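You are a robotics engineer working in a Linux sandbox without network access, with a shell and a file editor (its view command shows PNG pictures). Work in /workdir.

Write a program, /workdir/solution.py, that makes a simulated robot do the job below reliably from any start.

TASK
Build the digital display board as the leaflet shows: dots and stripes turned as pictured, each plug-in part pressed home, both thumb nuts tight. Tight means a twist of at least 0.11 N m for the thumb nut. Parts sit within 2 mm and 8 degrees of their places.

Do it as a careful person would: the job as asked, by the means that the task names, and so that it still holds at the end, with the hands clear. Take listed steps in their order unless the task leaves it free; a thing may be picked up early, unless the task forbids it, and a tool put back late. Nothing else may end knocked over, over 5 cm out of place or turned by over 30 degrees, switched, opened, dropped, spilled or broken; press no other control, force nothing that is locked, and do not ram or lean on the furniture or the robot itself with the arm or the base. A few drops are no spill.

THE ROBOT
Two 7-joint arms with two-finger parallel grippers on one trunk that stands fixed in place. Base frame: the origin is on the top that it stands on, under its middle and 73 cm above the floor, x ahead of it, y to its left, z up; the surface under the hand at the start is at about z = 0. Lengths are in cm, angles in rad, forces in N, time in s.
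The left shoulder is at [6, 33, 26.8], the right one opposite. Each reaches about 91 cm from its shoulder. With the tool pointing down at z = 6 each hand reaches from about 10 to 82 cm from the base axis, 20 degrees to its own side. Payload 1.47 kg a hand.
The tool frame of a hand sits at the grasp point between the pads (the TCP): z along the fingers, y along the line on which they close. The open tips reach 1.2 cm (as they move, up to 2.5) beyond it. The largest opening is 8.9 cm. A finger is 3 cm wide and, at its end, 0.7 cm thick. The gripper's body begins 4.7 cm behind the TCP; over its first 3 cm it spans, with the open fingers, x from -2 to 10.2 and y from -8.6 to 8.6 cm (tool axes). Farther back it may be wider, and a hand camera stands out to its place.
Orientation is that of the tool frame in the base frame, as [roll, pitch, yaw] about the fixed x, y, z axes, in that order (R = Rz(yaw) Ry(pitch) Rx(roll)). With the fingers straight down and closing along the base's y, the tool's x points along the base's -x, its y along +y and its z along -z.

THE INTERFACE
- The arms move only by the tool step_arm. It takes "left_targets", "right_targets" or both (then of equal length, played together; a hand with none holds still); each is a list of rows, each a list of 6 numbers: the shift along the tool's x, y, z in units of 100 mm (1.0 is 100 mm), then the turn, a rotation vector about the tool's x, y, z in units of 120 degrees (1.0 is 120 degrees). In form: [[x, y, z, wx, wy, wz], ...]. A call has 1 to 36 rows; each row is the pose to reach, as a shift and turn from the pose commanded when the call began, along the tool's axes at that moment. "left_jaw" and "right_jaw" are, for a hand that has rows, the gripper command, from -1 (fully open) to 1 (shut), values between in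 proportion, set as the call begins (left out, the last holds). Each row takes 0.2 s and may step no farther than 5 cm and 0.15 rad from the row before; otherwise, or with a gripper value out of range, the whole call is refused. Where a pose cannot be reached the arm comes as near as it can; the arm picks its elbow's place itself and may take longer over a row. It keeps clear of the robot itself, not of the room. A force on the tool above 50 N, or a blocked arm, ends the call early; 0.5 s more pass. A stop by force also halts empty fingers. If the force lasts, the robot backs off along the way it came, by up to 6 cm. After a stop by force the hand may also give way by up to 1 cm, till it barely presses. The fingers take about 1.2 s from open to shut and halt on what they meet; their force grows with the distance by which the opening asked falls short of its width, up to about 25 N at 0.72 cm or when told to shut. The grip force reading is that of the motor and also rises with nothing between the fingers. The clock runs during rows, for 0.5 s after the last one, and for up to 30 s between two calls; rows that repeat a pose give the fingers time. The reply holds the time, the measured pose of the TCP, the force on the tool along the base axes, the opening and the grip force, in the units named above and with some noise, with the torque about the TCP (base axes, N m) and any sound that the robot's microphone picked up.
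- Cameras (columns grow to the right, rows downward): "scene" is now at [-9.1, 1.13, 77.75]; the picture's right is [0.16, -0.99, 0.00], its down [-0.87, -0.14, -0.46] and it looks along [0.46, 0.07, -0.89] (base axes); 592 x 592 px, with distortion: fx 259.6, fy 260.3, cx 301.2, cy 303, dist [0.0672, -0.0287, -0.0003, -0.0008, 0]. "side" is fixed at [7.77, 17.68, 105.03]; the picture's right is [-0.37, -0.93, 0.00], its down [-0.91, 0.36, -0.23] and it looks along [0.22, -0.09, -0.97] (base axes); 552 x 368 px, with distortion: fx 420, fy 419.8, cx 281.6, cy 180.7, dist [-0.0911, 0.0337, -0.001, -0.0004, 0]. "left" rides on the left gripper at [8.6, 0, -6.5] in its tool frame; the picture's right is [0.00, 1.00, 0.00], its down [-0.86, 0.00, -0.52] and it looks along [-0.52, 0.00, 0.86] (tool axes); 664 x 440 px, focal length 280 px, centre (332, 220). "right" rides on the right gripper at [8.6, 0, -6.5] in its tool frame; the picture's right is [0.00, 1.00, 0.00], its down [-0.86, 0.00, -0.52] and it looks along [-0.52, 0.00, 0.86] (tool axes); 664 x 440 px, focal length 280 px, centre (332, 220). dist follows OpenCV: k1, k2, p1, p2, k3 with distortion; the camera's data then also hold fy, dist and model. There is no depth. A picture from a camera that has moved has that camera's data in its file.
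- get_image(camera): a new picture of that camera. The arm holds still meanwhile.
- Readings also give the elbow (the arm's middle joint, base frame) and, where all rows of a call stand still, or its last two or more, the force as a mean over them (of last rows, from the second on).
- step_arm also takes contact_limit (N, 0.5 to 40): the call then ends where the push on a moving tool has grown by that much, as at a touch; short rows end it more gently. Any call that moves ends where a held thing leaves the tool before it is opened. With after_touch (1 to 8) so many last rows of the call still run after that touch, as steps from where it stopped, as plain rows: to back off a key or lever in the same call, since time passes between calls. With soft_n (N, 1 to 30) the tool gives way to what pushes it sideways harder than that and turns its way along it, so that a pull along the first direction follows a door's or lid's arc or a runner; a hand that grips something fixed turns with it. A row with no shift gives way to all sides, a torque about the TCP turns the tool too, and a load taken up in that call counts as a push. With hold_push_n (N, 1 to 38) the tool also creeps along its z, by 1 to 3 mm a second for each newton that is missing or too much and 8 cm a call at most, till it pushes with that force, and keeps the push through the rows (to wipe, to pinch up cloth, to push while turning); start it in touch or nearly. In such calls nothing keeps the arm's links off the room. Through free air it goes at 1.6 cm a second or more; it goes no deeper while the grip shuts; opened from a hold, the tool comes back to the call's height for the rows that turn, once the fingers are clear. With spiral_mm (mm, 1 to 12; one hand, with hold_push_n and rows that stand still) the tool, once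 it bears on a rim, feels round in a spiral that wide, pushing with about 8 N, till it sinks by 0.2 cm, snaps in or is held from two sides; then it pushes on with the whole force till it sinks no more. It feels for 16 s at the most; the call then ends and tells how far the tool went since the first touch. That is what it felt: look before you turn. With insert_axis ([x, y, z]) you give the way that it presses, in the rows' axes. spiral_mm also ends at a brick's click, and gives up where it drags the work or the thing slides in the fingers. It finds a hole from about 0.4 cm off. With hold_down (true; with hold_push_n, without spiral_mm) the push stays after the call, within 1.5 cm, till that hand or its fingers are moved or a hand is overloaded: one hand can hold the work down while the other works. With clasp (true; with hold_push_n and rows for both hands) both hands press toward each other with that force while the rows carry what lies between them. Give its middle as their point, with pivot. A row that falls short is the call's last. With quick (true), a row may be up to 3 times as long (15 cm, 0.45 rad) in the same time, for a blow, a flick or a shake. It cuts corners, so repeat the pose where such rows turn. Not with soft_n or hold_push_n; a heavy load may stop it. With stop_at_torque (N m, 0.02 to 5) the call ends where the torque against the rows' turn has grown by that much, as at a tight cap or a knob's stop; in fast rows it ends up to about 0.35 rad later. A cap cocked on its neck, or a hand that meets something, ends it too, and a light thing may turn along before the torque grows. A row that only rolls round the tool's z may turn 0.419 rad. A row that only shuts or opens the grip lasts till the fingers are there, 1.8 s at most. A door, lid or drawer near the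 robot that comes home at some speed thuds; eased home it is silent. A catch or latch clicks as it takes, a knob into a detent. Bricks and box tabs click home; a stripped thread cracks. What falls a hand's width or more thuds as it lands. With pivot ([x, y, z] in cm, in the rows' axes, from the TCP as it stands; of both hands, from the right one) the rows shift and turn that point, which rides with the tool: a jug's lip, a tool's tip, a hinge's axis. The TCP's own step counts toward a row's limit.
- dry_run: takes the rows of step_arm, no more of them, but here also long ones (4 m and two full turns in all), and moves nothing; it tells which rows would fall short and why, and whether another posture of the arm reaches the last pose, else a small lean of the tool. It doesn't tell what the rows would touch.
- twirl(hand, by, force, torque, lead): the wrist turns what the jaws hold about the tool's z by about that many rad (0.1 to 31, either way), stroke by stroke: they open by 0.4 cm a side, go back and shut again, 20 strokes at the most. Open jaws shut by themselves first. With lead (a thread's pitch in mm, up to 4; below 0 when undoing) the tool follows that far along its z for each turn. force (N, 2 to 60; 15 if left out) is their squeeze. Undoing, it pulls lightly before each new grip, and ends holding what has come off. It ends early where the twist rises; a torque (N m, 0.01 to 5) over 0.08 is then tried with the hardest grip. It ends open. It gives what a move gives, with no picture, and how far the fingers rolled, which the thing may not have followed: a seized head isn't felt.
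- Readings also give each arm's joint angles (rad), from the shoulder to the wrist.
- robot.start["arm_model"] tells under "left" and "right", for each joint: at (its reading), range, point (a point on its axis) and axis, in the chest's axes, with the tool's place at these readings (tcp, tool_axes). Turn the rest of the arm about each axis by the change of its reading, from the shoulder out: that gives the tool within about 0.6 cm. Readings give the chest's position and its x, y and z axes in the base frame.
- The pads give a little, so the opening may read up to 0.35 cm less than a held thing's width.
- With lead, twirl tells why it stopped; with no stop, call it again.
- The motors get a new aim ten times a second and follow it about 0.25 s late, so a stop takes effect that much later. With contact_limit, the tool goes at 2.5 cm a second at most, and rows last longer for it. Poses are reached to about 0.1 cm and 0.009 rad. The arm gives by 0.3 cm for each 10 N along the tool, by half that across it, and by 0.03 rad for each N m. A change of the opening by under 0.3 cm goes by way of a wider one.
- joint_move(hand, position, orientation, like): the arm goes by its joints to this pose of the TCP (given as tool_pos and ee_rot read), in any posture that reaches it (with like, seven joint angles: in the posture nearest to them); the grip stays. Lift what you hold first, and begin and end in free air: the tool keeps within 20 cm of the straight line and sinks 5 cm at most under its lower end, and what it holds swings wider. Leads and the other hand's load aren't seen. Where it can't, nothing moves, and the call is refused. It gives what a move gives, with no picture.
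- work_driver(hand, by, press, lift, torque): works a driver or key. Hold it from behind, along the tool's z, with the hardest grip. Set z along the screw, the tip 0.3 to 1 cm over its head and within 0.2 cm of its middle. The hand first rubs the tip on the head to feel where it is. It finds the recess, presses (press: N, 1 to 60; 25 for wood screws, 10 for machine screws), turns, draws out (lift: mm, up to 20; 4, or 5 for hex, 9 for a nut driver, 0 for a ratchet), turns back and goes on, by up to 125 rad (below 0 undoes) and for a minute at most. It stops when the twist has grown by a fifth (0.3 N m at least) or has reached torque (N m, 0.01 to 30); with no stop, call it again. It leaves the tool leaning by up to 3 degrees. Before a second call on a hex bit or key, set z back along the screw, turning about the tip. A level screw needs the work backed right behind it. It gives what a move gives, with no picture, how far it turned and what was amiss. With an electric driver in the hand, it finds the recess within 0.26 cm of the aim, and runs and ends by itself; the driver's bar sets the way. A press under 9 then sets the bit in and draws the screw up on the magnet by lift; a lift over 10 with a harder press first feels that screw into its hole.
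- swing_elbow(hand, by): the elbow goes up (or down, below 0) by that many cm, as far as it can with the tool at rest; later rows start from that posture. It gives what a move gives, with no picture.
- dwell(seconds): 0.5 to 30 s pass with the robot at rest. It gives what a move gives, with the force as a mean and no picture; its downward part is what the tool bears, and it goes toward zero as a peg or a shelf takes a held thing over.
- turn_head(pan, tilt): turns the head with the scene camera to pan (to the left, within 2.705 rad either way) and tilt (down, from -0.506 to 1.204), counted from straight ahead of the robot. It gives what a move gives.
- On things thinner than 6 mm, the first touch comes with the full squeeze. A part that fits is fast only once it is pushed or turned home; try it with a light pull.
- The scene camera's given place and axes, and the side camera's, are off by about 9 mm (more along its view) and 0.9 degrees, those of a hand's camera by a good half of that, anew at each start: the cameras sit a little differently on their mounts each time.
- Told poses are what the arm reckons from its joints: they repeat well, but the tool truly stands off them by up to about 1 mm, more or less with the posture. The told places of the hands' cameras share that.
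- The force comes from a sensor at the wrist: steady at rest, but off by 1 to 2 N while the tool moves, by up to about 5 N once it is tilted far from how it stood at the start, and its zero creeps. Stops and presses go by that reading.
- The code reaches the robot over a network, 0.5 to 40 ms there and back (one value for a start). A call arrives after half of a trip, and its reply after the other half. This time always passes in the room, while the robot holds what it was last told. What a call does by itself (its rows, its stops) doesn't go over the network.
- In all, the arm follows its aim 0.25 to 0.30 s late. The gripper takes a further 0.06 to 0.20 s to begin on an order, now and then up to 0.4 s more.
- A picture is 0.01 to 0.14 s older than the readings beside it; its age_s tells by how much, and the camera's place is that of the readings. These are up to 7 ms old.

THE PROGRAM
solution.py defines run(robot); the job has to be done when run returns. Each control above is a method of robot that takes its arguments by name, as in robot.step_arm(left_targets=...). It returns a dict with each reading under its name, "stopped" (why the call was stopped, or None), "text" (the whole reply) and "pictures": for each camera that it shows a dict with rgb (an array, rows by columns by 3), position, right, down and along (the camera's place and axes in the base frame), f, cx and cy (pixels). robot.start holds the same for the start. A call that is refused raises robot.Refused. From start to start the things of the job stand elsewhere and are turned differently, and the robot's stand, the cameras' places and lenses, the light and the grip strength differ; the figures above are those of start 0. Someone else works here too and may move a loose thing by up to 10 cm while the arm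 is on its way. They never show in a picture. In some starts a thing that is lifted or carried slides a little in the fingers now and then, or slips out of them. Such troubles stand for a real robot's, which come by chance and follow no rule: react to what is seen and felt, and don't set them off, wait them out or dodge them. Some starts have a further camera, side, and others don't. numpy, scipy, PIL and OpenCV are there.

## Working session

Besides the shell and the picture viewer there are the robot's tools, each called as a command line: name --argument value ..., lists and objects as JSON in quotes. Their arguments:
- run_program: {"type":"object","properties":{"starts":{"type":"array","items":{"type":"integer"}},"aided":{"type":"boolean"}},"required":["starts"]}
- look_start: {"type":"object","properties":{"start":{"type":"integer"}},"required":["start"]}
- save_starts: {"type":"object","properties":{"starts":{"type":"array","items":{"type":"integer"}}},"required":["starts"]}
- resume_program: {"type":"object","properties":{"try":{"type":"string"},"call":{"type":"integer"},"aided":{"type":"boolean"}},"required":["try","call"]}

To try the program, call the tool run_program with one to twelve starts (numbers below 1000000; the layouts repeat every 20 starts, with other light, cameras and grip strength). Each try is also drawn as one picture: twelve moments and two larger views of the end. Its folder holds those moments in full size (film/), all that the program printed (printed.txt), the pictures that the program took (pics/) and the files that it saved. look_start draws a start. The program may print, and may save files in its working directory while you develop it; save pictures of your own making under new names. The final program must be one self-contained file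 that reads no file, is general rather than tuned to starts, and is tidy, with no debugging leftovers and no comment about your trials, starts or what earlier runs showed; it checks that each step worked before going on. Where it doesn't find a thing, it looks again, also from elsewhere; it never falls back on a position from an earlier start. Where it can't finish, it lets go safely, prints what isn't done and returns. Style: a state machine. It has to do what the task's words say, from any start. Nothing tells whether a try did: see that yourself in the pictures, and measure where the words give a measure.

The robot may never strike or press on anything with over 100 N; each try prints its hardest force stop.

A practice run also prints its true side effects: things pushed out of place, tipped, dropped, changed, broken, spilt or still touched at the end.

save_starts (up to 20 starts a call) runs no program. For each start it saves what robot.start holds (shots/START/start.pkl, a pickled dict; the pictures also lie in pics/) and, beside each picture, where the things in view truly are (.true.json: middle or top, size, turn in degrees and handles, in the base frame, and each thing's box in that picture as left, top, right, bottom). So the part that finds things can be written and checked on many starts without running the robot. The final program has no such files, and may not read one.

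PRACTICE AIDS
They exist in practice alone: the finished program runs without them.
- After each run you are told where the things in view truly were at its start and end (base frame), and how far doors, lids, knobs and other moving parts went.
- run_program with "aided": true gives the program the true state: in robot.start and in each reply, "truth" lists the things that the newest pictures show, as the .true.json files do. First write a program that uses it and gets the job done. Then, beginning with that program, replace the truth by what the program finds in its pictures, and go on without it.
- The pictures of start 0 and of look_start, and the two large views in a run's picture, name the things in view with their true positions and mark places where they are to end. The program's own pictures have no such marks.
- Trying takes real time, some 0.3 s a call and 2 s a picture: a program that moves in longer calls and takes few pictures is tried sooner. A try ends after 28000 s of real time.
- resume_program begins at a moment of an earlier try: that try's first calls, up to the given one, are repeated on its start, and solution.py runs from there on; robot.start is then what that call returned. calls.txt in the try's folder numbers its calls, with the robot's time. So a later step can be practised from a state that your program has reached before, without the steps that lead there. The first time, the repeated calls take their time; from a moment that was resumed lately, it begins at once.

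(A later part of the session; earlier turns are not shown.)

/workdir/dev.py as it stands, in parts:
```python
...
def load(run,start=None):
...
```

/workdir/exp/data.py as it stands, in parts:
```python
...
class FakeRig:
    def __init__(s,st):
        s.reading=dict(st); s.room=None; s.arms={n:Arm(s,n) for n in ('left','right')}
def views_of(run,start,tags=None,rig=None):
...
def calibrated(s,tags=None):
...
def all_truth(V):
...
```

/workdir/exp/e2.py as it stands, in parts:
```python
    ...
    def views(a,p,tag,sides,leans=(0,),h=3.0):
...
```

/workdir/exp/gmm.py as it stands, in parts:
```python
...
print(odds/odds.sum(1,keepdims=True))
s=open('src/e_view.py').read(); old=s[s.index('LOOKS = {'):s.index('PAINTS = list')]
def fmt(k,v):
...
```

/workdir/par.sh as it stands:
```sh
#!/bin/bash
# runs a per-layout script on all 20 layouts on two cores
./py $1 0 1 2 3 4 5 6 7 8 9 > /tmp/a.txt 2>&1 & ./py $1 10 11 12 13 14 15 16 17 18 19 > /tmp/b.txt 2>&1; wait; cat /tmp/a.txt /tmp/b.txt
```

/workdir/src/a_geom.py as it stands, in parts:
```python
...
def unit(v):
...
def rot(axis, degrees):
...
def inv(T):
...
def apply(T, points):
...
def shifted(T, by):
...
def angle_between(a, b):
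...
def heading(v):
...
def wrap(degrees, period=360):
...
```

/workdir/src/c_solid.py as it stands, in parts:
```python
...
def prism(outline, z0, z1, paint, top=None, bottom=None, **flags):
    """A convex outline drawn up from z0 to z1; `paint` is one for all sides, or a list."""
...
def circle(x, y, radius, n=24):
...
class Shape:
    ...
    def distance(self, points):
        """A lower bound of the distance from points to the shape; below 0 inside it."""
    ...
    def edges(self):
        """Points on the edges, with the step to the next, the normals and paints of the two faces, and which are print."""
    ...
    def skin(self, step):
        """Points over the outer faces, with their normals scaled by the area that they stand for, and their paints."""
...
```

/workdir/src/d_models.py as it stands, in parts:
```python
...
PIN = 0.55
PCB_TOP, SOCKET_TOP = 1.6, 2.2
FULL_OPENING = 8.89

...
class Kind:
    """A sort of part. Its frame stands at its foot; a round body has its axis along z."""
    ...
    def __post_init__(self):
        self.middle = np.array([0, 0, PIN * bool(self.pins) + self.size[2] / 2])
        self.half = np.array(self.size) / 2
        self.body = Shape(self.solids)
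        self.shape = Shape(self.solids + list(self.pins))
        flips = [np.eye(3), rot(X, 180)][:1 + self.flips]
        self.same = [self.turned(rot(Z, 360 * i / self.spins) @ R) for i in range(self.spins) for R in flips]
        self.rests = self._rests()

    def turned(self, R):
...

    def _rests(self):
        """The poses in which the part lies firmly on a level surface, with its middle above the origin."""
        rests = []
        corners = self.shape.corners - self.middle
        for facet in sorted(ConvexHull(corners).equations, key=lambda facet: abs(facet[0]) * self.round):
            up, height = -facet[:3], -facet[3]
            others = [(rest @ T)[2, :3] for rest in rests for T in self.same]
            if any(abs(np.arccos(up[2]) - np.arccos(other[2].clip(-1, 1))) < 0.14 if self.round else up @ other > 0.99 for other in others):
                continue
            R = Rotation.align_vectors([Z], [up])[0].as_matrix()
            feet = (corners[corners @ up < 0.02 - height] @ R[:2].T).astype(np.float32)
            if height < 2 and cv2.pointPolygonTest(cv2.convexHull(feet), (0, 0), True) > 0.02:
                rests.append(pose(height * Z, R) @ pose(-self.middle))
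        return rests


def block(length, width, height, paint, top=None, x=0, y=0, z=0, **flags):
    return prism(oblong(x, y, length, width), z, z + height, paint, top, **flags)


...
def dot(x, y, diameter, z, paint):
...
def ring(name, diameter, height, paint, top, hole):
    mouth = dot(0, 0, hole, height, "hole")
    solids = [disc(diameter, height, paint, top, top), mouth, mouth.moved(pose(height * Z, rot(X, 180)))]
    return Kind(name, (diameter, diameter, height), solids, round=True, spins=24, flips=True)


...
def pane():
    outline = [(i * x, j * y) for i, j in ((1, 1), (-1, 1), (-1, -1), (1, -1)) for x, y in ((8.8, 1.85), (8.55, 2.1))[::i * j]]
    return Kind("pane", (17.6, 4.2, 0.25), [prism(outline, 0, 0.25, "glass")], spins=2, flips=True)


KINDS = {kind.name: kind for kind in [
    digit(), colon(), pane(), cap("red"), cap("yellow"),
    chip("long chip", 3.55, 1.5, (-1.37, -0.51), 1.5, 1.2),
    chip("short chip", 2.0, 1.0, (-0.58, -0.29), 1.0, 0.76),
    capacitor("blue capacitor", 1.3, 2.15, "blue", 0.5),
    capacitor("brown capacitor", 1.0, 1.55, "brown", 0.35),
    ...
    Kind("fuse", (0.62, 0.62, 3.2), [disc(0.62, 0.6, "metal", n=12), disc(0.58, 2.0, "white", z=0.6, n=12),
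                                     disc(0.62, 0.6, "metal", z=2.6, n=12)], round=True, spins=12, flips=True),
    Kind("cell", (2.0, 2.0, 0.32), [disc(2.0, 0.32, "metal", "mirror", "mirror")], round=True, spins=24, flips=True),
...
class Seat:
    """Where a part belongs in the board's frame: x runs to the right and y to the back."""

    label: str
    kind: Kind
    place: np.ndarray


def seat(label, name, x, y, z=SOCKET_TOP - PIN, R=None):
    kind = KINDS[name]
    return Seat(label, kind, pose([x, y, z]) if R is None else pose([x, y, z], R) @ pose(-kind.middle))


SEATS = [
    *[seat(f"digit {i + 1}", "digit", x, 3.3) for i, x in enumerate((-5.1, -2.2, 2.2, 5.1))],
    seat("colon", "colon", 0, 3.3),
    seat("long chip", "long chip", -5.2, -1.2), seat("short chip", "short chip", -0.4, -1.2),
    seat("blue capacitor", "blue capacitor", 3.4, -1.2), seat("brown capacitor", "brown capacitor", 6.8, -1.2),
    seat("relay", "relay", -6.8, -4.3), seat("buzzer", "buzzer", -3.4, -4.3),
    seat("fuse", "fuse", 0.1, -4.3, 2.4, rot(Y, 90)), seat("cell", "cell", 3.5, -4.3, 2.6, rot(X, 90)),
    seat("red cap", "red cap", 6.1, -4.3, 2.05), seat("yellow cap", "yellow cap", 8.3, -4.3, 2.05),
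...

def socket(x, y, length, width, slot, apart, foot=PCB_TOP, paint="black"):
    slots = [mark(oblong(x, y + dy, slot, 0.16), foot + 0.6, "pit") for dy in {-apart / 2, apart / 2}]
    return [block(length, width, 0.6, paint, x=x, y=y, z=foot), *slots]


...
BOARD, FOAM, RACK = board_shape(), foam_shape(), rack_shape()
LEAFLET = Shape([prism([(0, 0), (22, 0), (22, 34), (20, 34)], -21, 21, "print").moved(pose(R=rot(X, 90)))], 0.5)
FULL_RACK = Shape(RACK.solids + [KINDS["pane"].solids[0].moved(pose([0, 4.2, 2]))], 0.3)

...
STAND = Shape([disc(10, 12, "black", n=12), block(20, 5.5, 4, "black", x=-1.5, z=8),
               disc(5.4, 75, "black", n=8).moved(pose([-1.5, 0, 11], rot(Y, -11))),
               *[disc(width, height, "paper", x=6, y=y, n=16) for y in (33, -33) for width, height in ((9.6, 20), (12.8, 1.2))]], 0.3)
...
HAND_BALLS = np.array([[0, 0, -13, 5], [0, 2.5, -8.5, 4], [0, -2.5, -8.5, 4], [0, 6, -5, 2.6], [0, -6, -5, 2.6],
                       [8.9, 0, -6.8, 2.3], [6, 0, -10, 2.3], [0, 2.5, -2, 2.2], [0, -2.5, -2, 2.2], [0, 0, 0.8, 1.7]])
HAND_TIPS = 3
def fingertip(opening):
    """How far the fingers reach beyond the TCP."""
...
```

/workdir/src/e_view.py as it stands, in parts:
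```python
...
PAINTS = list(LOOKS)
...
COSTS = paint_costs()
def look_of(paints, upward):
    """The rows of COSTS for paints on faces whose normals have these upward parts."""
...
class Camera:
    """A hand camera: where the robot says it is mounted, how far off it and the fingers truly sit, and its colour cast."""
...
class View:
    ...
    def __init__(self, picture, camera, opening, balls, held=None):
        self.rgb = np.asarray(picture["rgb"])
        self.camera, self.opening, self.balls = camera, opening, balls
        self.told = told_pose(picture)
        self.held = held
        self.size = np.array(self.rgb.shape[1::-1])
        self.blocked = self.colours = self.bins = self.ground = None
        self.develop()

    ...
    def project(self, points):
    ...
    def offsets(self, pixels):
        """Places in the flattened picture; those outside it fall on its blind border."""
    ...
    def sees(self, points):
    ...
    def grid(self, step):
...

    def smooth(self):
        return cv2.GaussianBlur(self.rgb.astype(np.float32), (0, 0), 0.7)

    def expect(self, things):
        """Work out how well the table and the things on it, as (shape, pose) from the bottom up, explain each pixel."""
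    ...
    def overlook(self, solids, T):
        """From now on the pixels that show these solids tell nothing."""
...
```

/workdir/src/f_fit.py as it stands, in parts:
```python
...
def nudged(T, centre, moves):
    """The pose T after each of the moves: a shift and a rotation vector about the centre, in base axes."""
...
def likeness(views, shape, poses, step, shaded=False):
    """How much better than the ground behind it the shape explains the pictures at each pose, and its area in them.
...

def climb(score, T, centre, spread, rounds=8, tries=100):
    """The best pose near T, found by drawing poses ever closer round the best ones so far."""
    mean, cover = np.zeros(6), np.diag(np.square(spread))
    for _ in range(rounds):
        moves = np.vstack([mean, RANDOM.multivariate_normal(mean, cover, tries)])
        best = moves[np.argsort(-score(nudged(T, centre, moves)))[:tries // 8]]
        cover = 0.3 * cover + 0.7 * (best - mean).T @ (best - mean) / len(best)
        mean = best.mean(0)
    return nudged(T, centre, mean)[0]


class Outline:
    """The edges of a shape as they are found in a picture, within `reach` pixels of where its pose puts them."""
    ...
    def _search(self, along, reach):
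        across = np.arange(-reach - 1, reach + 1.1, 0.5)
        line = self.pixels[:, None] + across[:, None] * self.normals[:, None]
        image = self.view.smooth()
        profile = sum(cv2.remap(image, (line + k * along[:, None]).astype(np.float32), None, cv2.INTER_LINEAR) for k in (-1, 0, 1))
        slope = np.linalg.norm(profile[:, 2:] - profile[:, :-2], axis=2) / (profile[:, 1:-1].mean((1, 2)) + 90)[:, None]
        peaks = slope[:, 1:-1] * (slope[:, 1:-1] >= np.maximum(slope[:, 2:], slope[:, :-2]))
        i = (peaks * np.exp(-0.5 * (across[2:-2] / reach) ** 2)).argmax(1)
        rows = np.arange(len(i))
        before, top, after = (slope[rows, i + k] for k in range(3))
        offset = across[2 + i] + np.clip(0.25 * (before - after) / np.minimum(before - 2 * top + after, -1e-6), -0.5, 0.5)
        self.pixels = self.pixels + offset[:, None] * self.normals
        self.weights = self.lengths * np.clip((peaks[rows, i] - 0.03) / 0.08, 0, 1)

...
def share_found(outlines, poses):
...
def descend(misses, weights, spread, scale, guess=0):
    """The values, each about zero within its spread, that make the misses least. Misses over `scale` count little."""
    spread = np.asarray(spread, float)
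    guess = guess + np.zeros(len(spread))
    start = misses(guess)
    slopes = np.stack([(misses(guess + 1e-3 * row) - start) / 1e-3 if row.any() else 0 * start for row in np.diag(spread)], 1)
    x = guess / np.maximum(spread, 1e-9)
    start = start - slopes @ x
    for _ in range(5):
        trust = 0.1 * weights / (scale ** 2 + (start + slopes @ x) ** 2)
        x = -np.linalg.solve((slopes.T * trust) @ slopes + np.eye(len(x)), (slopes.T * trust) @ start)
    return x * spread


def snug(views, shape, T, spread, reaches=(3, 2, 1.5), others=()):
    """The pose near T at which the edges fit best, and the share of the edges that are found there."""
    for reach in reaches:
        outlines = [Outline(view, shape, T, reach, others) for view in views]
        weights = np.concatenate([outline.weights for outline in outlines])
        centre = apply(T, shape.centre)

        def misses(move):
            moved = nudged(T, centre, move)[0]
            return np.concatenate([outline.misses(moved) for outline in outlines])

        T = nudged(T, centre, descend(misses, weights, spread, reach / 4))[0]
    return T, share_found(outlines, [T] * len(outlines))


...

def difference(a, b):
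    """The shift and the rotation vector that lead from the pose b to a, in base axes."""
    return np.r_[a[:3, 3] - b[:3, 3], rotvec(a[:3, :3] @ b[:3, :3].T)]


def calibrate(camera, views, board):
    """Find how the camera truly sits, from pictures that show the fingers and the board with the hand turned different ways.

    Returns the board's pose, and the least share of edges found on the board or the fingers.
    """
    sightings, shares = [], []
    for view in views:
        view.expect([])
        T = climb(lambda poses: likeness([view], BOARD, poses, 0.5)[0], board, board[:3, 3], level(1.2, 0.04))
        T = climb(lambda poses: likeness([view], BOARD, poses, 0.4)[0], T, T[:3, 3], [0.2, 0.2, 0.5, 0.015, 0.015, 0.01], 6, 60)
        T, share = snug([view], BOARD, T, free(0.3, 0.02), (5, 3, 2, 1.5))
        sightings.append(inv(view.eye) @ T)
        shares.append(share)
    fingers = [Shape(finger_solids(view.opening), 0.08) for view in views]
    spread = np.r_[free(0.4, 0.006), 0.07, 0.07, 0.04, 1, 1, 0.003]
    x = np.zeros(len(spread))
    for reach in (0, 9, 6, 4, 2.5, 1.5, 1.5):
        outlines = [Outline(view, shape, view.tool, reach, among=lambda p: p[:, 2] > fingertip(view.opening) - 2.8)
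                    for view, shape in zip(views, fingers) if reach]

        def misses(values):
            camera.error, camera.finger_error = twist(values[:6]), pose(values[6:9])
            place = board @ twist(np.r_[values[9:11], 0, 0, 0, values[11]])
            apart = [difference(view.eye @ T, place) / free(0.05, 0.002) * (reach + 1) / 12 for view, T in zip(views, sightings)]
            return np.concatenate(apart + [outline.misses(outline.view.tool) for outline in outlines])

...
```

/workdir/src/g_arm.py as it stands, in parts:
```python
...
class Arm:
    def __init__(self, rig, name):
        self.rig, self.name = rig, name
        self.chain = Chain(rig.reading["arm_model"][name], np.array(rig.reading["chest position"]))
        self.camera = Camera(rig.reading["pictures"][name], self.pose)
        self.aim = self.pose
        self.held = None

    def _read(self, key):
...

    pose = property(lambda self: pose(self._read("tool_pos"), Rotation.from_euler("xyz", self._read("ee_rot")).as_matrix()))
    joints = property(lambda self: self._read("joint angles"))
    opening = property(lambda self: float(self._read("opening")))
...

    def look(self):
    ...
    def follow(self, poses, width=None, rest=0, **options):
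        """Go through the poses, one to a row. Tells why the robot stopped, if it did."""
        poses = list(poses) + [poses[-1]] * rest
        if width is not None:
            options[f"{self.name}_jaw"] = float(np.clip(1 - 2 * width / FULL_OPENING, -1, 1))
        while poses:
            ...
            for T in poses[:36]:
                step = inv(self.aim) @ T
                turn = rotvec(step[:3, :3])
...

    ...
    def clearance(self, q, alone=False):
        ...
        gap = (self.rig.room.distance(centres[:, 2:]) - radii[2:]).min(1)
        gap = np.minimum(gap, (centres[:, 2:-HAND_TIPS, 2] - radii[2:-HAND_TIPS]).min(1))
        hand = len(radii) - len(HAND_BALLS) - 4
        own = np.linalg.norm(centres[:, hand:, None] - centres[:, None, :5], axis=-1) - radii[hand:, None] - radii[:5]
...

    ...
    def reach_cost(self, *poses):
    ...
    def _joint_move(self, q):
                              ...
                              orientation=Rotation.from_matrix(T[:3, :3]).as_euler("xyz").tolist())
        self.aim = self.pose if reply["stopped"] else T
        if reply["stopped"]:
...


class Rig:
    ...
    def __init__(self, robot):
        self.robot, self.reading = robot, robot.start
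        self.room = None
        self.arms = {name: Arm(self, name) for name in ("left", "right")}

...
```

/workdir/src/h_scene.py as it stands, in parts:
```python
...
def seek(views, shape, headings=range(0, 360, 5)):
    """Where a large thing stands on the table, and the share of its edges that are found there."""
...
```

View /workdir/v/m.png

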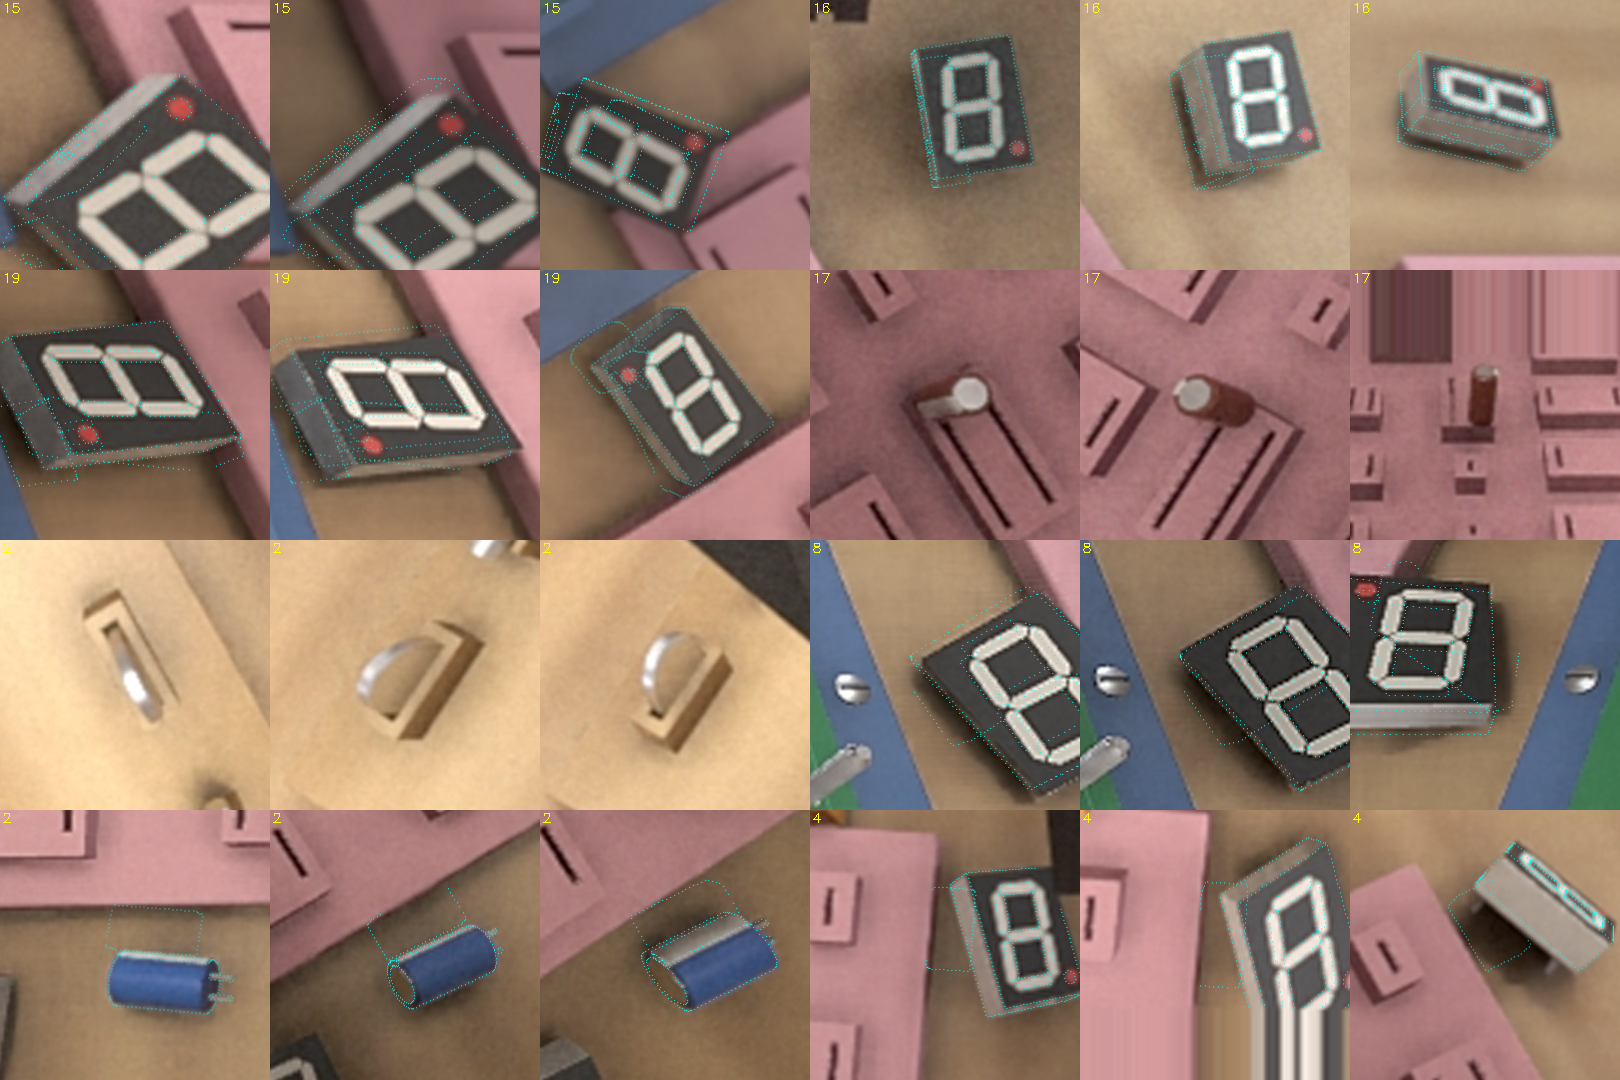

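```bash
cd /workdir; python3 - <<'EOF'
p='src/f_fit.py'; s=open(p).read()
s=s.replace('''def climb(score, T, centre, spread, rounds=8, tries=100):
    """The best pose near T, found by drawing poses ever closer round the best ones so far."""
    mean, cover = np.zeros(6), np.diag(np.square(spread))''','''def climb(score, T, centre, play, rounds=8, tries=100):
    """The best pose near T, found by drawing poses ever closer round the best ones so far."""
    mean, cover = np.zeros(6), play.T @ play''')
old=s[s.index('def snug('):s.index('def difference')]
s=s.replace(old,'''def snug(views, shape, T, play, reaches=(3, 2, 1.5), others=(), among=None):
    """The pose near T at which the edges fit best, and the share of the edges that are found there."""
    start, centre, x = T, apply(T, shape.centre), 0
    for reach in reaches:
        outlines = [Outline(view, shape, T, reach, others, among) for view in views]

        def misses(values):
            moved = nudged(start, centre, values @ play)[0]
            return np.concatenate([outline.misses(moved) for outline in outlines])

        x = descend(misses, np.concatenate([outline.weights for outline in outlines]), np.ones(len(play)), reach / 4, x)
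        T = nudged(start, centre, x @ play)[0]
    return T, share_found(outlines, [T] * len(outlines))


def level(shift, turn):
    """The play of a thing that stays flat on the table: each row is a likely move, as `nudged` takes it."""
    return np.diag([shift, shift, 0, 0, 0, turn])[[0, 1, 5]]


def free(shift, turn):
    return np.diag([shift] * 3 + [turn] * 3)


''')
s=s.replace("T[:3, 3], [0.2, 0.2, 0.5, 0.015, 0.015, 0.01], 6, 60)","T[:3, 3], np.diag([0.2, 0.2, 0.5, 0.015, 0.015, 0.01]), 6, 60)")
s=s.replace("np.r_[free(0.4, 0.006), 0.07","np.r_[free(0.4, 0.006).diagonal(), 0.07").replace("/ free(0.05, 0.002) *","/ free(0.05, 0.002).diagonal() *")
s=s.replace("for row in np.diag(spread)], 1)","for row in np.diag(spread)], 1)").replace(" if row.any() else 0 * start for row"," for row").replace("guess / np.maximum(spread, 1e-9)","guess / spread")
s=s.replace("image = self.view.smooth()","image = self.view.smooth")
open(p,'w').write(s)

p='src/e_view.py'; s=open(p).read()
s=s.replace('''    def smooth(self):
        return cv2.GaussianBlur(self.rgb.astype(np.float32), (0, 0), 0.7)

''','')
s=s.replace('''        self.rgb = np.asarray(picture["rgb"])
''','''        self.rgb = np.asarray(picture["rgb"])
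        self.smooth = cv2.GaussianBlur(self.rgb, (0, 0), 0.7)
''')
open(p,'w').write(s)
p='src/f_fit.py'; s=open(p).read()
s=s.replace('''        image = self.view.smooth
        profile = sum(cv2.remap(image, (line + k * along[:, None]).astype(np.float32), None, cv2.INTER_LINEAR) for k in (-1, 0, 1))
''','''        lines = [(line + k * along[:, None]).astype(np.float32) for k in (-1, 0, 1)]
        profile = sum(cv2.remap(self.view.smooth, places, None, cv2.INTER_LINEAR).astype(np.float32) for places in lines)
''')
open(p,'w').write(s)

p='src/d_models.py'; s=open(p).read()
old=s[s.index('    def _rests'):s.index('def block(')]
s=s.replace(old,'''    def _rests(self):
        """The poses in which the part lies on a level surface with its middle above the origin, and how firmly."""
        rests, firmness = [], []
        corners = self.shape.corners - self.middle
        for facet in ConvexHull(corners).equations:
            up, height = -facet[:3], -facet[3]
            R = Rotation.align_vectors([Z], [up])[0].as_matrix()
            feet = (corners[corners @ up < 0.02 - height] @ R[:2].T).astype(np.float32)
            margin = cv2.pointPolygonTest(cv2.convexHull(feet), (0, 0), True)
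            if self.round and abs(up[2]) < 0.05:
                up, R, margin = Y, rot(X, 90), 0.2 * self.size[2]
            known = any(up @ (rest @ T)[2, :3] > 0.99 for rest in rests for T in self.same)
            if height < 2 and margin > 0.02 and not known:
                rests.append(pose(height * Z, R) @ pose(-self.middle))
                firmness.append(margin / height)
        return rests, firmness


''').replace("self.rests = self._rests()","self.rests, self.firmness = self._rests()")
s=s.replace("round=True, spins=12, flips=True","round=True, spins=24, flips=True")
s=s.replace('''    return Kind("pane", (17.6, 4.2, 0.25), [prism(outline, 0, 0.25, "glass")], spins=2, flips=True)''','''    holes = [dot(x, 0, 0.48, 0.25, "hole") for x in (-7.9, 7.9)]
    return Kind("pane", (17.6, 4.2, 0.25), [prism(outline, 0, 0.25, "glass"), *holes], spins=2)''')
s=s.replace('''    place: np.ndarray


def seat(label, name, x, y, z=SOCKET_TOP - PIN, R=None):
    kind = KINDS[name]
    return Seat(label, kind, pose([x, y, z]) if R is None else pose([x, y, z], R) @ pose(-kind.middle))
''','''    place: np.ndarray
    entry: float = PIN  # how far above its place the part first meets the board
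    push: float = 14.0  # the force that sends it home, N
    snaps: bool = True
    drop: float = 0.0  # how far above its place it may be let go


def lying(name, x, y, z, R):
    """The pose of a part on its side, from its middle."""
    return pose([x, y, z], R) @ pose(-KINDS[name].middle)


def seat(label, name, x, y, z=SOCKET_TOP - PIN, R=None, **how):
    return Seat(label, KINDS[name], pose([x, y, z]) if R is None else lying(name, x, y, z, R), **how)
''')
old=s[s.index('    seat("fuse"'):s.index('def socket')]
s=s.replace(old,'''    seat("fuse", "fuse", 0.1, -4.3, 2.4, rot(Y, 90) @ rot(Z, 90), entry=0.5),
    seat("cell", "cell", 3.5, -4.3, 2.6, rot(X, 90), entry=0.9, push=6, snaps=False, drop=0.5),
    *[seat(f"{paint} cap", f"{paint} cap", x, -4.3, 2.05, entry=0.45, push=17) for paint, x in (("red", 6.1), ("yellow", 8.3))],
    *[seat(f"{side} spacer", "spacer", x, 3.3, PCB_TOP, entry=2.95, push=6, snaps=False, drop=1.0) for side, x in STUDS.items()],
    seat("pane", "pane", 0, 3.3, 3.3, entry=1.25, push=6, snaps=False),
    *[seat(f"{side} nut", "nut", x, 3.3, 3.9, entry=0.65, push=5, snaps=False) for side, x in STUDS.items()],
]

# Where the rack keeps parts, in its own frame.
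HOMES = {"pane": pose([0, 4.2, 2]), "fuse": lying("fuse", 0.45, -4.8, 2, rot(Y, 90) @ rot(Z, 90)), "cell": lying("cell", 5.4, -4.8, 2, rot(X, 90))}


''')
s=s.replace("PCB_TOP, SOCKET_TOP = 1.6, 2.2\n","PCB_TOP, SOCKET_TOP, TIGHT_NUT = 1.6, 2.2, 3.55\nSTUDS = {\"left\": -7.9, \"right\": 7.9}\n")
s=s.replace('moved(pose([0, 4.2, 2]))], 0.3)','moved(HOMES["pane"])], 0.3)')
open(p,'w').write(s)
EOF
cat > src/i_parts.py <<'EOF'

# ----------------------------------------------------------------------------
# Finding the parts
# ----------------------------------------------------------------------------

SMALL_KINDS = [kind for kind in KINDS.values() if kind.name != "pane"]
PART_PAINTS = {PAINTS.index(paint) for kind in SMALL_KINDS for solid in kind.body.solids for paint in solid.paints}
PART_COSTS = COSTS[[look_of(paint, upward) for paint in PART_PAINTS for upward in (0, 1)]].min(0)
BELIEVABLE = 0.7


@dataclass(eq=False)
class Part:
    """A part as the pictures show it: `score` tells of its colours, `match` of those per pixel, `share` of its edges."""

    kind: Kind
    pose: np.ndarray
    leaning: bool = False
    score: float = 0.0
    match: float = 0.0
    share: float = 0.0

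    middle = property(lambda self: apply(self.pose, self.kind.middle))
    thing = property(lambda self: (self.kind.shape, self.pose))
    belief = property(lambda self: self.match * self.share * (2 if self.kind.name == "cell" and self.share > 0.4 else 1))
    merit = property(lambda self: self.score * (0.5 + self.share) * (0.9 if self.leaning else 1))

    def overlaps(self, other):
        points = apply(inv(other.pose) @ self.pose, self.kind.body.skin(0.3)[0])
        return np.mean(other.kind.body.distance(points) < -0.05) > 0.1 or np.linalg.norm(self.middle - other.middle) < 0.4


class Relief:
    """The height of the things on the table, on a fine grid."""

    STEP, UNIT, CORNER, SIZE = 0.1, 0.025, np.array([-8.0, -68.0]), np.array([800, 1300])

    def __init__(self, things, under=None):
        self.heights = np.zeros(self.SIZE, np.uint8) if under is None else under.heights.copy()
        self.widened = {0: self.heights}
        for shape, T in things:
            for solid in shape.solids:
                if not solid.flat:
                    self._add(apply(T, solid.corners), solid.normals @ T[:3, :3].T, solid.offsets, T[:3, 3])

    def _add(self, corners, normals, offsets, origin):
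        cells = (corners[:, :2] - self.CORNER) / self.STEP
        low, high = np.maximum(np.floor(cells.min(0)), 0).astype(int), np.minimum(np.ceil(cells.max(0)) + 1, self.SIZE).astype(int)
        if (high <= low).any():
            return
        mask = np.zeros(high - low, np.uint8)
        cv2.fillConvexPoly(mask, cv2.convexHull(np.round((cells - low)[:, ::-1] * 8).astype(np.int32)), 1, shift=3)
        places = (np.argwhere(mask) + low) * self.STEP + self.CORNER
        up = normals[:, 2] > 0.2
        tops = (((offsets + normals @ origin)[up] - places @ normals[up, :2].T) / normals[up, 2]).min(1)
        window = self.heights[low[0]:high[0], low[1]:high[1]]
        window[mask > 0] = np.maximum(window[mask > 0], np.round(np.minimum(tops, corners[:, 2].max()) / self.UNIT).clip(0, 255))

    def cells(self, points):
        i, j = (np.clip((points[..., k] - self.CORNER[k]) / self.STEP + 0.5, 0, self.SIZE[k] - 1).astype(np.int32) for k in (0, 1))
        return i * np.int32(self.SIZE[1]) + j

    def over(self, cells, margin):
        """The greatest height within the margin round each cell; the least for a margin below 0."""
        n = round(margin / self.STEP)
        if n not in self.widened:
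            brush = cv2.getStructuringElement(cv2.MORPH_ELLIPSE if abs(n) < 7 else cv2.MORPH_RECT, (2 * abs(n) + 1,) * 2)
            self.widened[n] = (cv2.dilate if n > 0 else cv2.erode)(self.heights, brush)
        return self.widened[n].ravel()[cells] * np.float32(self.UNIT)

    def at(self, points, margin=0.0):
        return self.over(self.cells(points), margin)

    def under_balls(self, centres, radii):
        """How far each of the spheres (... x k x 3) is above the things."""
        cells = self.cells(centres)
        return np.stack([centres[..., k, 2] - np.maximum(self.over(cells[..., k], np.ceil(1.2 * r) / 2) + r, self.over(cells[..., k], np.ceil(r)) + 0.7 * r)
                         for k, r in enumerate(radii)], -1)


def best_views(views, point, radius, count):
    """The views that show the most of what lies round the point."""
    ring = point + np.c_[circle(0, 0, radius, 8), np.zeros(8)]
    worth = np.array([view.sees(ring).mean() ** 2 / np.sum((view.eye[:3, 3] - point) ** 2) for view in views])
    return [views[i] for i in np.argsort(-worth)[:count] if worth[i] >= 0.15 * worth.max()]


def around(things, point, radius):
    return [(shape, T) for shape, T in things if shape.distance(apply(inv(T), point)) < radius]


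def lying_poses(kind, rest, point):
    """Poses of a part in one of its rests, round about a point of the surface that bears it."""
    upright = abs(rest[2, 2]) > 0.99
    turns = [0] if kind.round and upright else np.arange(0, 360 if not upright or kind.spins == 1 else 180, 20 if kind.body.radius < 1.6 else 15)
    steps = np.linspace(-0.5, 0.5, 3 if kind.body.radius < 1.3 else 5) * kind.body.radius
    poses = np.repeat([pose(point, rot(Z, turn)) @ rest for turn in turns], len(steps) ** 2, 0)
    poses[:, :2, 3] += np.tile([(x, y) for x in steps for y in steps], (len(turns), 1))
    return poses


def lookalikes(kind, T, leaning):
    """The poses in which the part's body fills the same room as at T; unless it leans, only those that rest as T does."""
    turns = range(0, 360 // kind.spins, 15 if kind.round else 180)
    flips = [np.eye(3), rot(np.cross(T[2, :3], Z) + 1e-6 * X, 180) @ rot(Z, 180) if kind.round else rot(X, 180)][:2 - kind.flips]
    poses = np.array([T @ kind.turned(flip @ rot(Z, turn)) for turn in turns for flip in flips])
    return poses if leaning else poses[np.abs(poses[:, 2, 2] - T[2, 2]) < 0.2]


def play_of(kind, T, leaning, shift, turn):
    """How a part may move from T: a round one that lies on its side may also roll."""
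    if leaning:
        return free(shift, turn)
    rolls = kind.round and kind.pins and abs(T[2, 2]) < 0.1
    return np.vstack([level(shift, turn), np.r_[0, 0, 0, turn * T[:3, 2]]])[:3 + bool(rolls)]


def weighed(views, kind, T, leaning, share):
    (score,), (area,) = likeness(views, kind.shape, T, min(0.07 * max(1, kind.body.radius / 3), 0.2), shaded=True)
    return Part(kind, T, leaning, score, score / (area + 1), share)


def fitted(views, kind, T, leaning, others):
    """The part that fits the pictures best near the pose T, either resting as in T or leaning on something."""
    play = play_of(kind, T, leaning, 0.2, 0.25 / max(kind.body.radius, 2))
    step = 0.2 * max(1, kind.body.radius / 4)
    T = climb(lambda poses: likeness(views, kind.body, poses, step)[0], T, apply(T, kind.middle), play, 7 if leaning else 4, 64 if leaning else 40)
    T = snug(views, kind.body, T, play / 2, (3, 2.5), others)[0]
    poses = lookalikes(kind, T, leaning)
    parts = []
    for T in poses[np.argsort(-likeness(views, kind.shape, poses, step / 2.5, shaded=True)[0])[:1 if kind.round else 2]]:
        T, share = snug(views, kind.body, T, play_of(kind, T, leaning, 0.1, 0.1), (2, 1.5), others)
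        parts.append(weighed(views, kind, T, leaning, share))
    return max(parts, key=lambda part: part.merit)


def recognise(views, kinds, point, relief, others):
    """The parts that may explain the pictures round a point, the best first."""
    floors = {round(float(relief.at(point, margin)), 1) for margin in (-0.8, 0, 0.8)}
    starts = []
    for kind in kinds:
        for rest in kind.rests:
            for floor in floors:
                poses = lying_poses(kind, rest, np.r_[point[:2], floor])
                scores = likeness(views[:3], kind.body, poses, 0.3 if kind.body.radius < 1.5 else 0.42)[0]
                starts.append((scores.max(), kind, poses[scores.argmax()]))
    starts = sorted(starts, key=lambda start: -start[0])[:5]
    starts = [(kind, T) for score, kind, T in starts if score > 0.6 * starts[0][0]]
    parts = [fitted(views, kind, T, False, others) for kind, T in starts]
    if any(shape.distance(apply(inv(T), point)) < 2 for shape, T in others):
        parts += [fitted(views, kind, T, True, others) for kind, T in starts[:2]]
    return sorted(parts, key=lambda part: -part.merit)


def plan_round(centre, length, width):
    return centre * [1, 1, 0] + np.stack(np.meshgrid(np.arange(-length, length, 0.25), np.arange(-width, width, 0.25), [0.0], indexing="ij"), -1)[:, :, 0]


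class Table:
    """What is known of the things on the table."""

    def __init__(self, board):
        self.fixtures = {BOARD: board}
        self.loose, self.seated = [], {}

    board = property(lambda self: self.fixtures[BOARD])
    parts = property(lambda self: self.loose + [Part(seat.kind, self.board @ place) for seat, place in self.seated.items()])

    def things(self, without=()):
        parts = sorted((part for part in self.parts if part not in without), key=lambda part: part.middle[2])
        return list(self.fixtures.items()) + [part.thing for part in parts]

    def relief(self, without=()):
        return Relief([thing for thing in self.things(without) if thing[0] is not LEAFLET])

    def find_fixtures(self, views):
        for shape, model, headings in ((LEAFLET, LEAFLET, range(-40, 41, 4)), (FOAM, FOAM, range(0, 360, 5)), (RACK, FULL_RACK, range(0, 360, 5))):
            self.fixtures.pop(shape, None)
            for view in views:
                view.expect(self.things())
            T, share = seek(views, model, headings)
            if share > 0.25:
                self.fixtures[shape] = T
        self.fixtures = dict(sorted(self.fixtures.items(), key=lambda item: item[0] is not LEAFLET))

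    def adjust_fixture(self, shape, views, shift=0.15):
        """Fit a fixture to new pictures, since each arm and posture has its own small error."""
        T = self.fixtures[shape]
        others = [part.thing for part in self.parts if shape.distance(apply(inv(T), part.middle)) < 2]
        T, share = snug(views, shape, T, level(shift, 0.005), (5, 3, 2, 1.5), others)
        if share > 0.3:
            self.fixtures[shape] = T
        return share

    def _admit(self, part):
        if part.belief < BELIEVABLE or any(part.overlaps(other) for other in self.parts):
            return False
        self.loose.append(part)
        return True

    def _expect(self, views):
        for view in views:
            view.expect(list(self.fixtures.items()))
            for part in self.parts:
                view.overlook(part.kind.shape.solids, part.pose)

    def find_at_home(self, views):
        """Look for parts where the rack keeps them."""
        for name, home in HOMES.items():
            kind = KINDS[name]
            if RACK in self.fixtures and not any(part.kind is kind for part in self.parts):
                T = self.fixtures[RACK] @ home
                near = best_views(views, T[:3, 3], kind.body.radius / 2, 4)
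                self._expect(near)
                self._admit(fitted(near, kind, T, name != "pane", [(RACK, self.fixtures[RACK])]))

    def find_parts(self, views, places, kinds=SMALL_KINDS, least=1.2):
        """Add the parts that the views show at the places (n x m x 3), wherever the known things leave pixels unexplained."""
        self._expect(views)
        ground = Relief([thing for thing in self.fixtures.items() if thing[0] is not LEAFLET])
        points = places + (ground.at(places)[..., None] + 0.65) * Z
        lookups = []
        for view in views:
            at = view.offsets(view.project(points))
            weight = ~view.blocked.ravel()[at] * (20 / np.linalg.norm(points - view.eye[:3, 3], axis=2)) ** 4
            lookups.append((view, at, weight.astype(np.float32)))
        untried = (STAND.distance(points) > 0.6) & (points[..., 0] > 1)
        seen = sum(weight for *_, weight in lookups) + 0.1
        for _ in range(4 + places.size // 4000):
            odd = sum(weight * np.clip(view.ground.ravel()[at] - PART_COSTS[view.bins.ravel()[at]], -2, 4) for view, at, weight in lookups)
            odd = cv2.GaussianBlur(odd / seen, (0, 0), 1.3) * untried
            if odd.max() < least:
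                break
            point = points.reshape(-1, 3)[odd.argmax()]
            untried &= np.linalg.norm(points - point, axis=2) > 0.8
            found = recognise(best_views(views, point, 1.0, 4), kinds, point, ground, around(self.things(), point, 4))
            if found and self._admit(found[0]):
                for view in views:
                    view.overlook(found[0].kind.shape.solids, found[0].pose)

    def review(self, views, part, afresh=False):
        """Fit a known part to new pictures; `afresh` also weighs its other rests. Gives None and forgets it if it's gone."""
        self.loose.remove(part)
        self._expect(views)
        others = around(self.things(), part.middle, 2 + part.kind.body.radius)
        found = [fitted(views, part.kind, part.pose, part.leaning, others)]
        if part.kind in SMALL_KINDS and (afresh or found[0].belief < 1.2):
            ground = Relief([thing for thing in self.fixtures.items() if thing[0] is not LEAFLET])
            found += recognise(views, [part.kind] if found[0].belief > 1.5 else SMALL_KINDS, part.middle, ground, others)
        best = max(found, key=lambda part: part.merit)
        return best if self._admit(best) else None
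EOF
cat > src/j_grasp.py <<'EOF'

# ----------------------------------------------------------------------------
# Choosing how to hold a part
# ----------------------------------------------------------------------------

WIDE_GAP, TIGHT_GAP = 0.45, 0.22
REGRASP = 3.0


def finger_points(width, gap):
    """Points over the room that the fingers take up while they shut on a width from a gap on each side."""
    back = np.array([0.3, 0.6, 0.9, 1.3, 1.8, 2.4, 3.0])
    plate = [(x, 0) for x in np.linspace(-1.55, 1.55, 11)] + [(x, z) for x in (-1.55, 1.55) for z in back]
    rib = [(x, z) for x in (-0.8, 0, 0.8) for z in (1.1, 1.9, 2.8)]
    link = [(x, z) for x in (-2, 0, 2) for z in (4.0, 5.2)]
    layers = [(plate, y) for y in np.linspace(0.04, gap + 0.62, 4)] + [(rib, gap + 1), (rib, gap + 1.32), (link, 0.3), (link, gap + 1.6)]
    return np.float32([(x, side * (width / 2 + y), fingertip(width) - z) for outline, y in layers for x, z in outline for side in (-1, 1)])


def awkwardness(R):
    """What it costs to work with the tool's axes so (... x 3 x 3); infinite if the hand would lie on the table."""
    lean, tilt = np.degrees(np.arctan2(R[..., 2, 0], -R[..., 2, 2])), np.degrees(np.arcsin(np.abs(R[..., 2, 1]).clip(0, 1)))
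    cost = np.where(lean > 0, lean / 65, lean / 36) ** 2 + (tilt / 22) ** 2
    return np.where((lean > -39) & (lean < 76) & (tilt < 46), cost, np.inf)


class Grip:
    """One way of turning the hand to a part, with all the places for the pads on it that hold it."""

    def __init__(self, kind, closing, approach, width, face, area):
        self.width = width
        self.axes = np.array([np.cross(closing, approach), closing, approach]).T
        aside, deep = np.stack(np.meshgrid(np.arange(-2.1, 2.11, 0.3), np.arange(-1.5, 2.3, 0.1))).reshape(2, -1, 1)
        inside, behind = 1.45 - np.abs(face @ self.axes[:, 0] - aside), deep - 0.1 - face @ approach
        covered = (inside > 0) & (behind > 0) & (inside + behind > 0.15)
        held = area * covered.mean(1)
        keep = (held > min(0.1, 0.4 * area)) & (behind.min(1) < 0.7)
        covered, aside, deep, held = covered[keep] / covered[keep].sum(1, keepdims=True), aside[keep], deep[keep], held[keep]
        self.places = kind.middle + aside * self.axes[:, 0] + (deep - fingertip(width)) * approach
        self.patches = covered @ face
        self.spans = np.sqrt(np.maximum(covered @ np.sum(face ** 2, 1) - np.sum(self.patches ** 2, 1), 0)) + 0.12
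        self.costs = 4 * np.exp(-held / min(0.45, 0.6 * area)) + 0.5 * np.exp(-held / 1.5) + 0.25 * np.abs(aside[:, 0])

    def tool(self, i):
        return pose(self.places[i], self.axes)

    def leverage(self, T):
        """What it costs that a push from above, with the part at T, turns it in the fingers."""
        return (np.linalg.norm(self.patches @ T[:2, :3].T, axis=1) / self.spans) ** 2

    def crowding(self, T, relief, gap, among=None):
        """What it costs, for each place of the pads, that the hand comes near things with the part at T."""
        R, places = T[:3, :3] @ self.axes, apply(T, self.places).astype(np.float32)
        fingers = finger_points(self.width, gap) @ R.T.astype(np.float32)
        cost = np.full(len(places), np.inf)
        left = np.flatnonzero((places[:, 2] + fingers[:, 2].min() > 0.07) & (True if among is None else among))
        for points in (fingers[np.argsort(fingers[:, 2])[:100:6]], fingers):
            points = places[left, None] + points
            cells = relief.cells(points)
            clear = (points[..., 2] - relief.over(cells, 0.1)).min(1)
            left, points, cells, clear = (values[clear > 0.07] for values in (left, points, cells, clear))
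        near = sum(weight * ((points[..., 2] - relief.over(cells, margin)).min(1) < 0.05) for margin, weight in ((0.2, 1.0), (0.3, 0.6), (0.5, 0.3)))
        balls = HAND_BALLS[:-HAND_TIPS]
        body = relief.under_balls(places[left, None] + balls[:, :3] @ R.T, balls[:, 3]).min(1)
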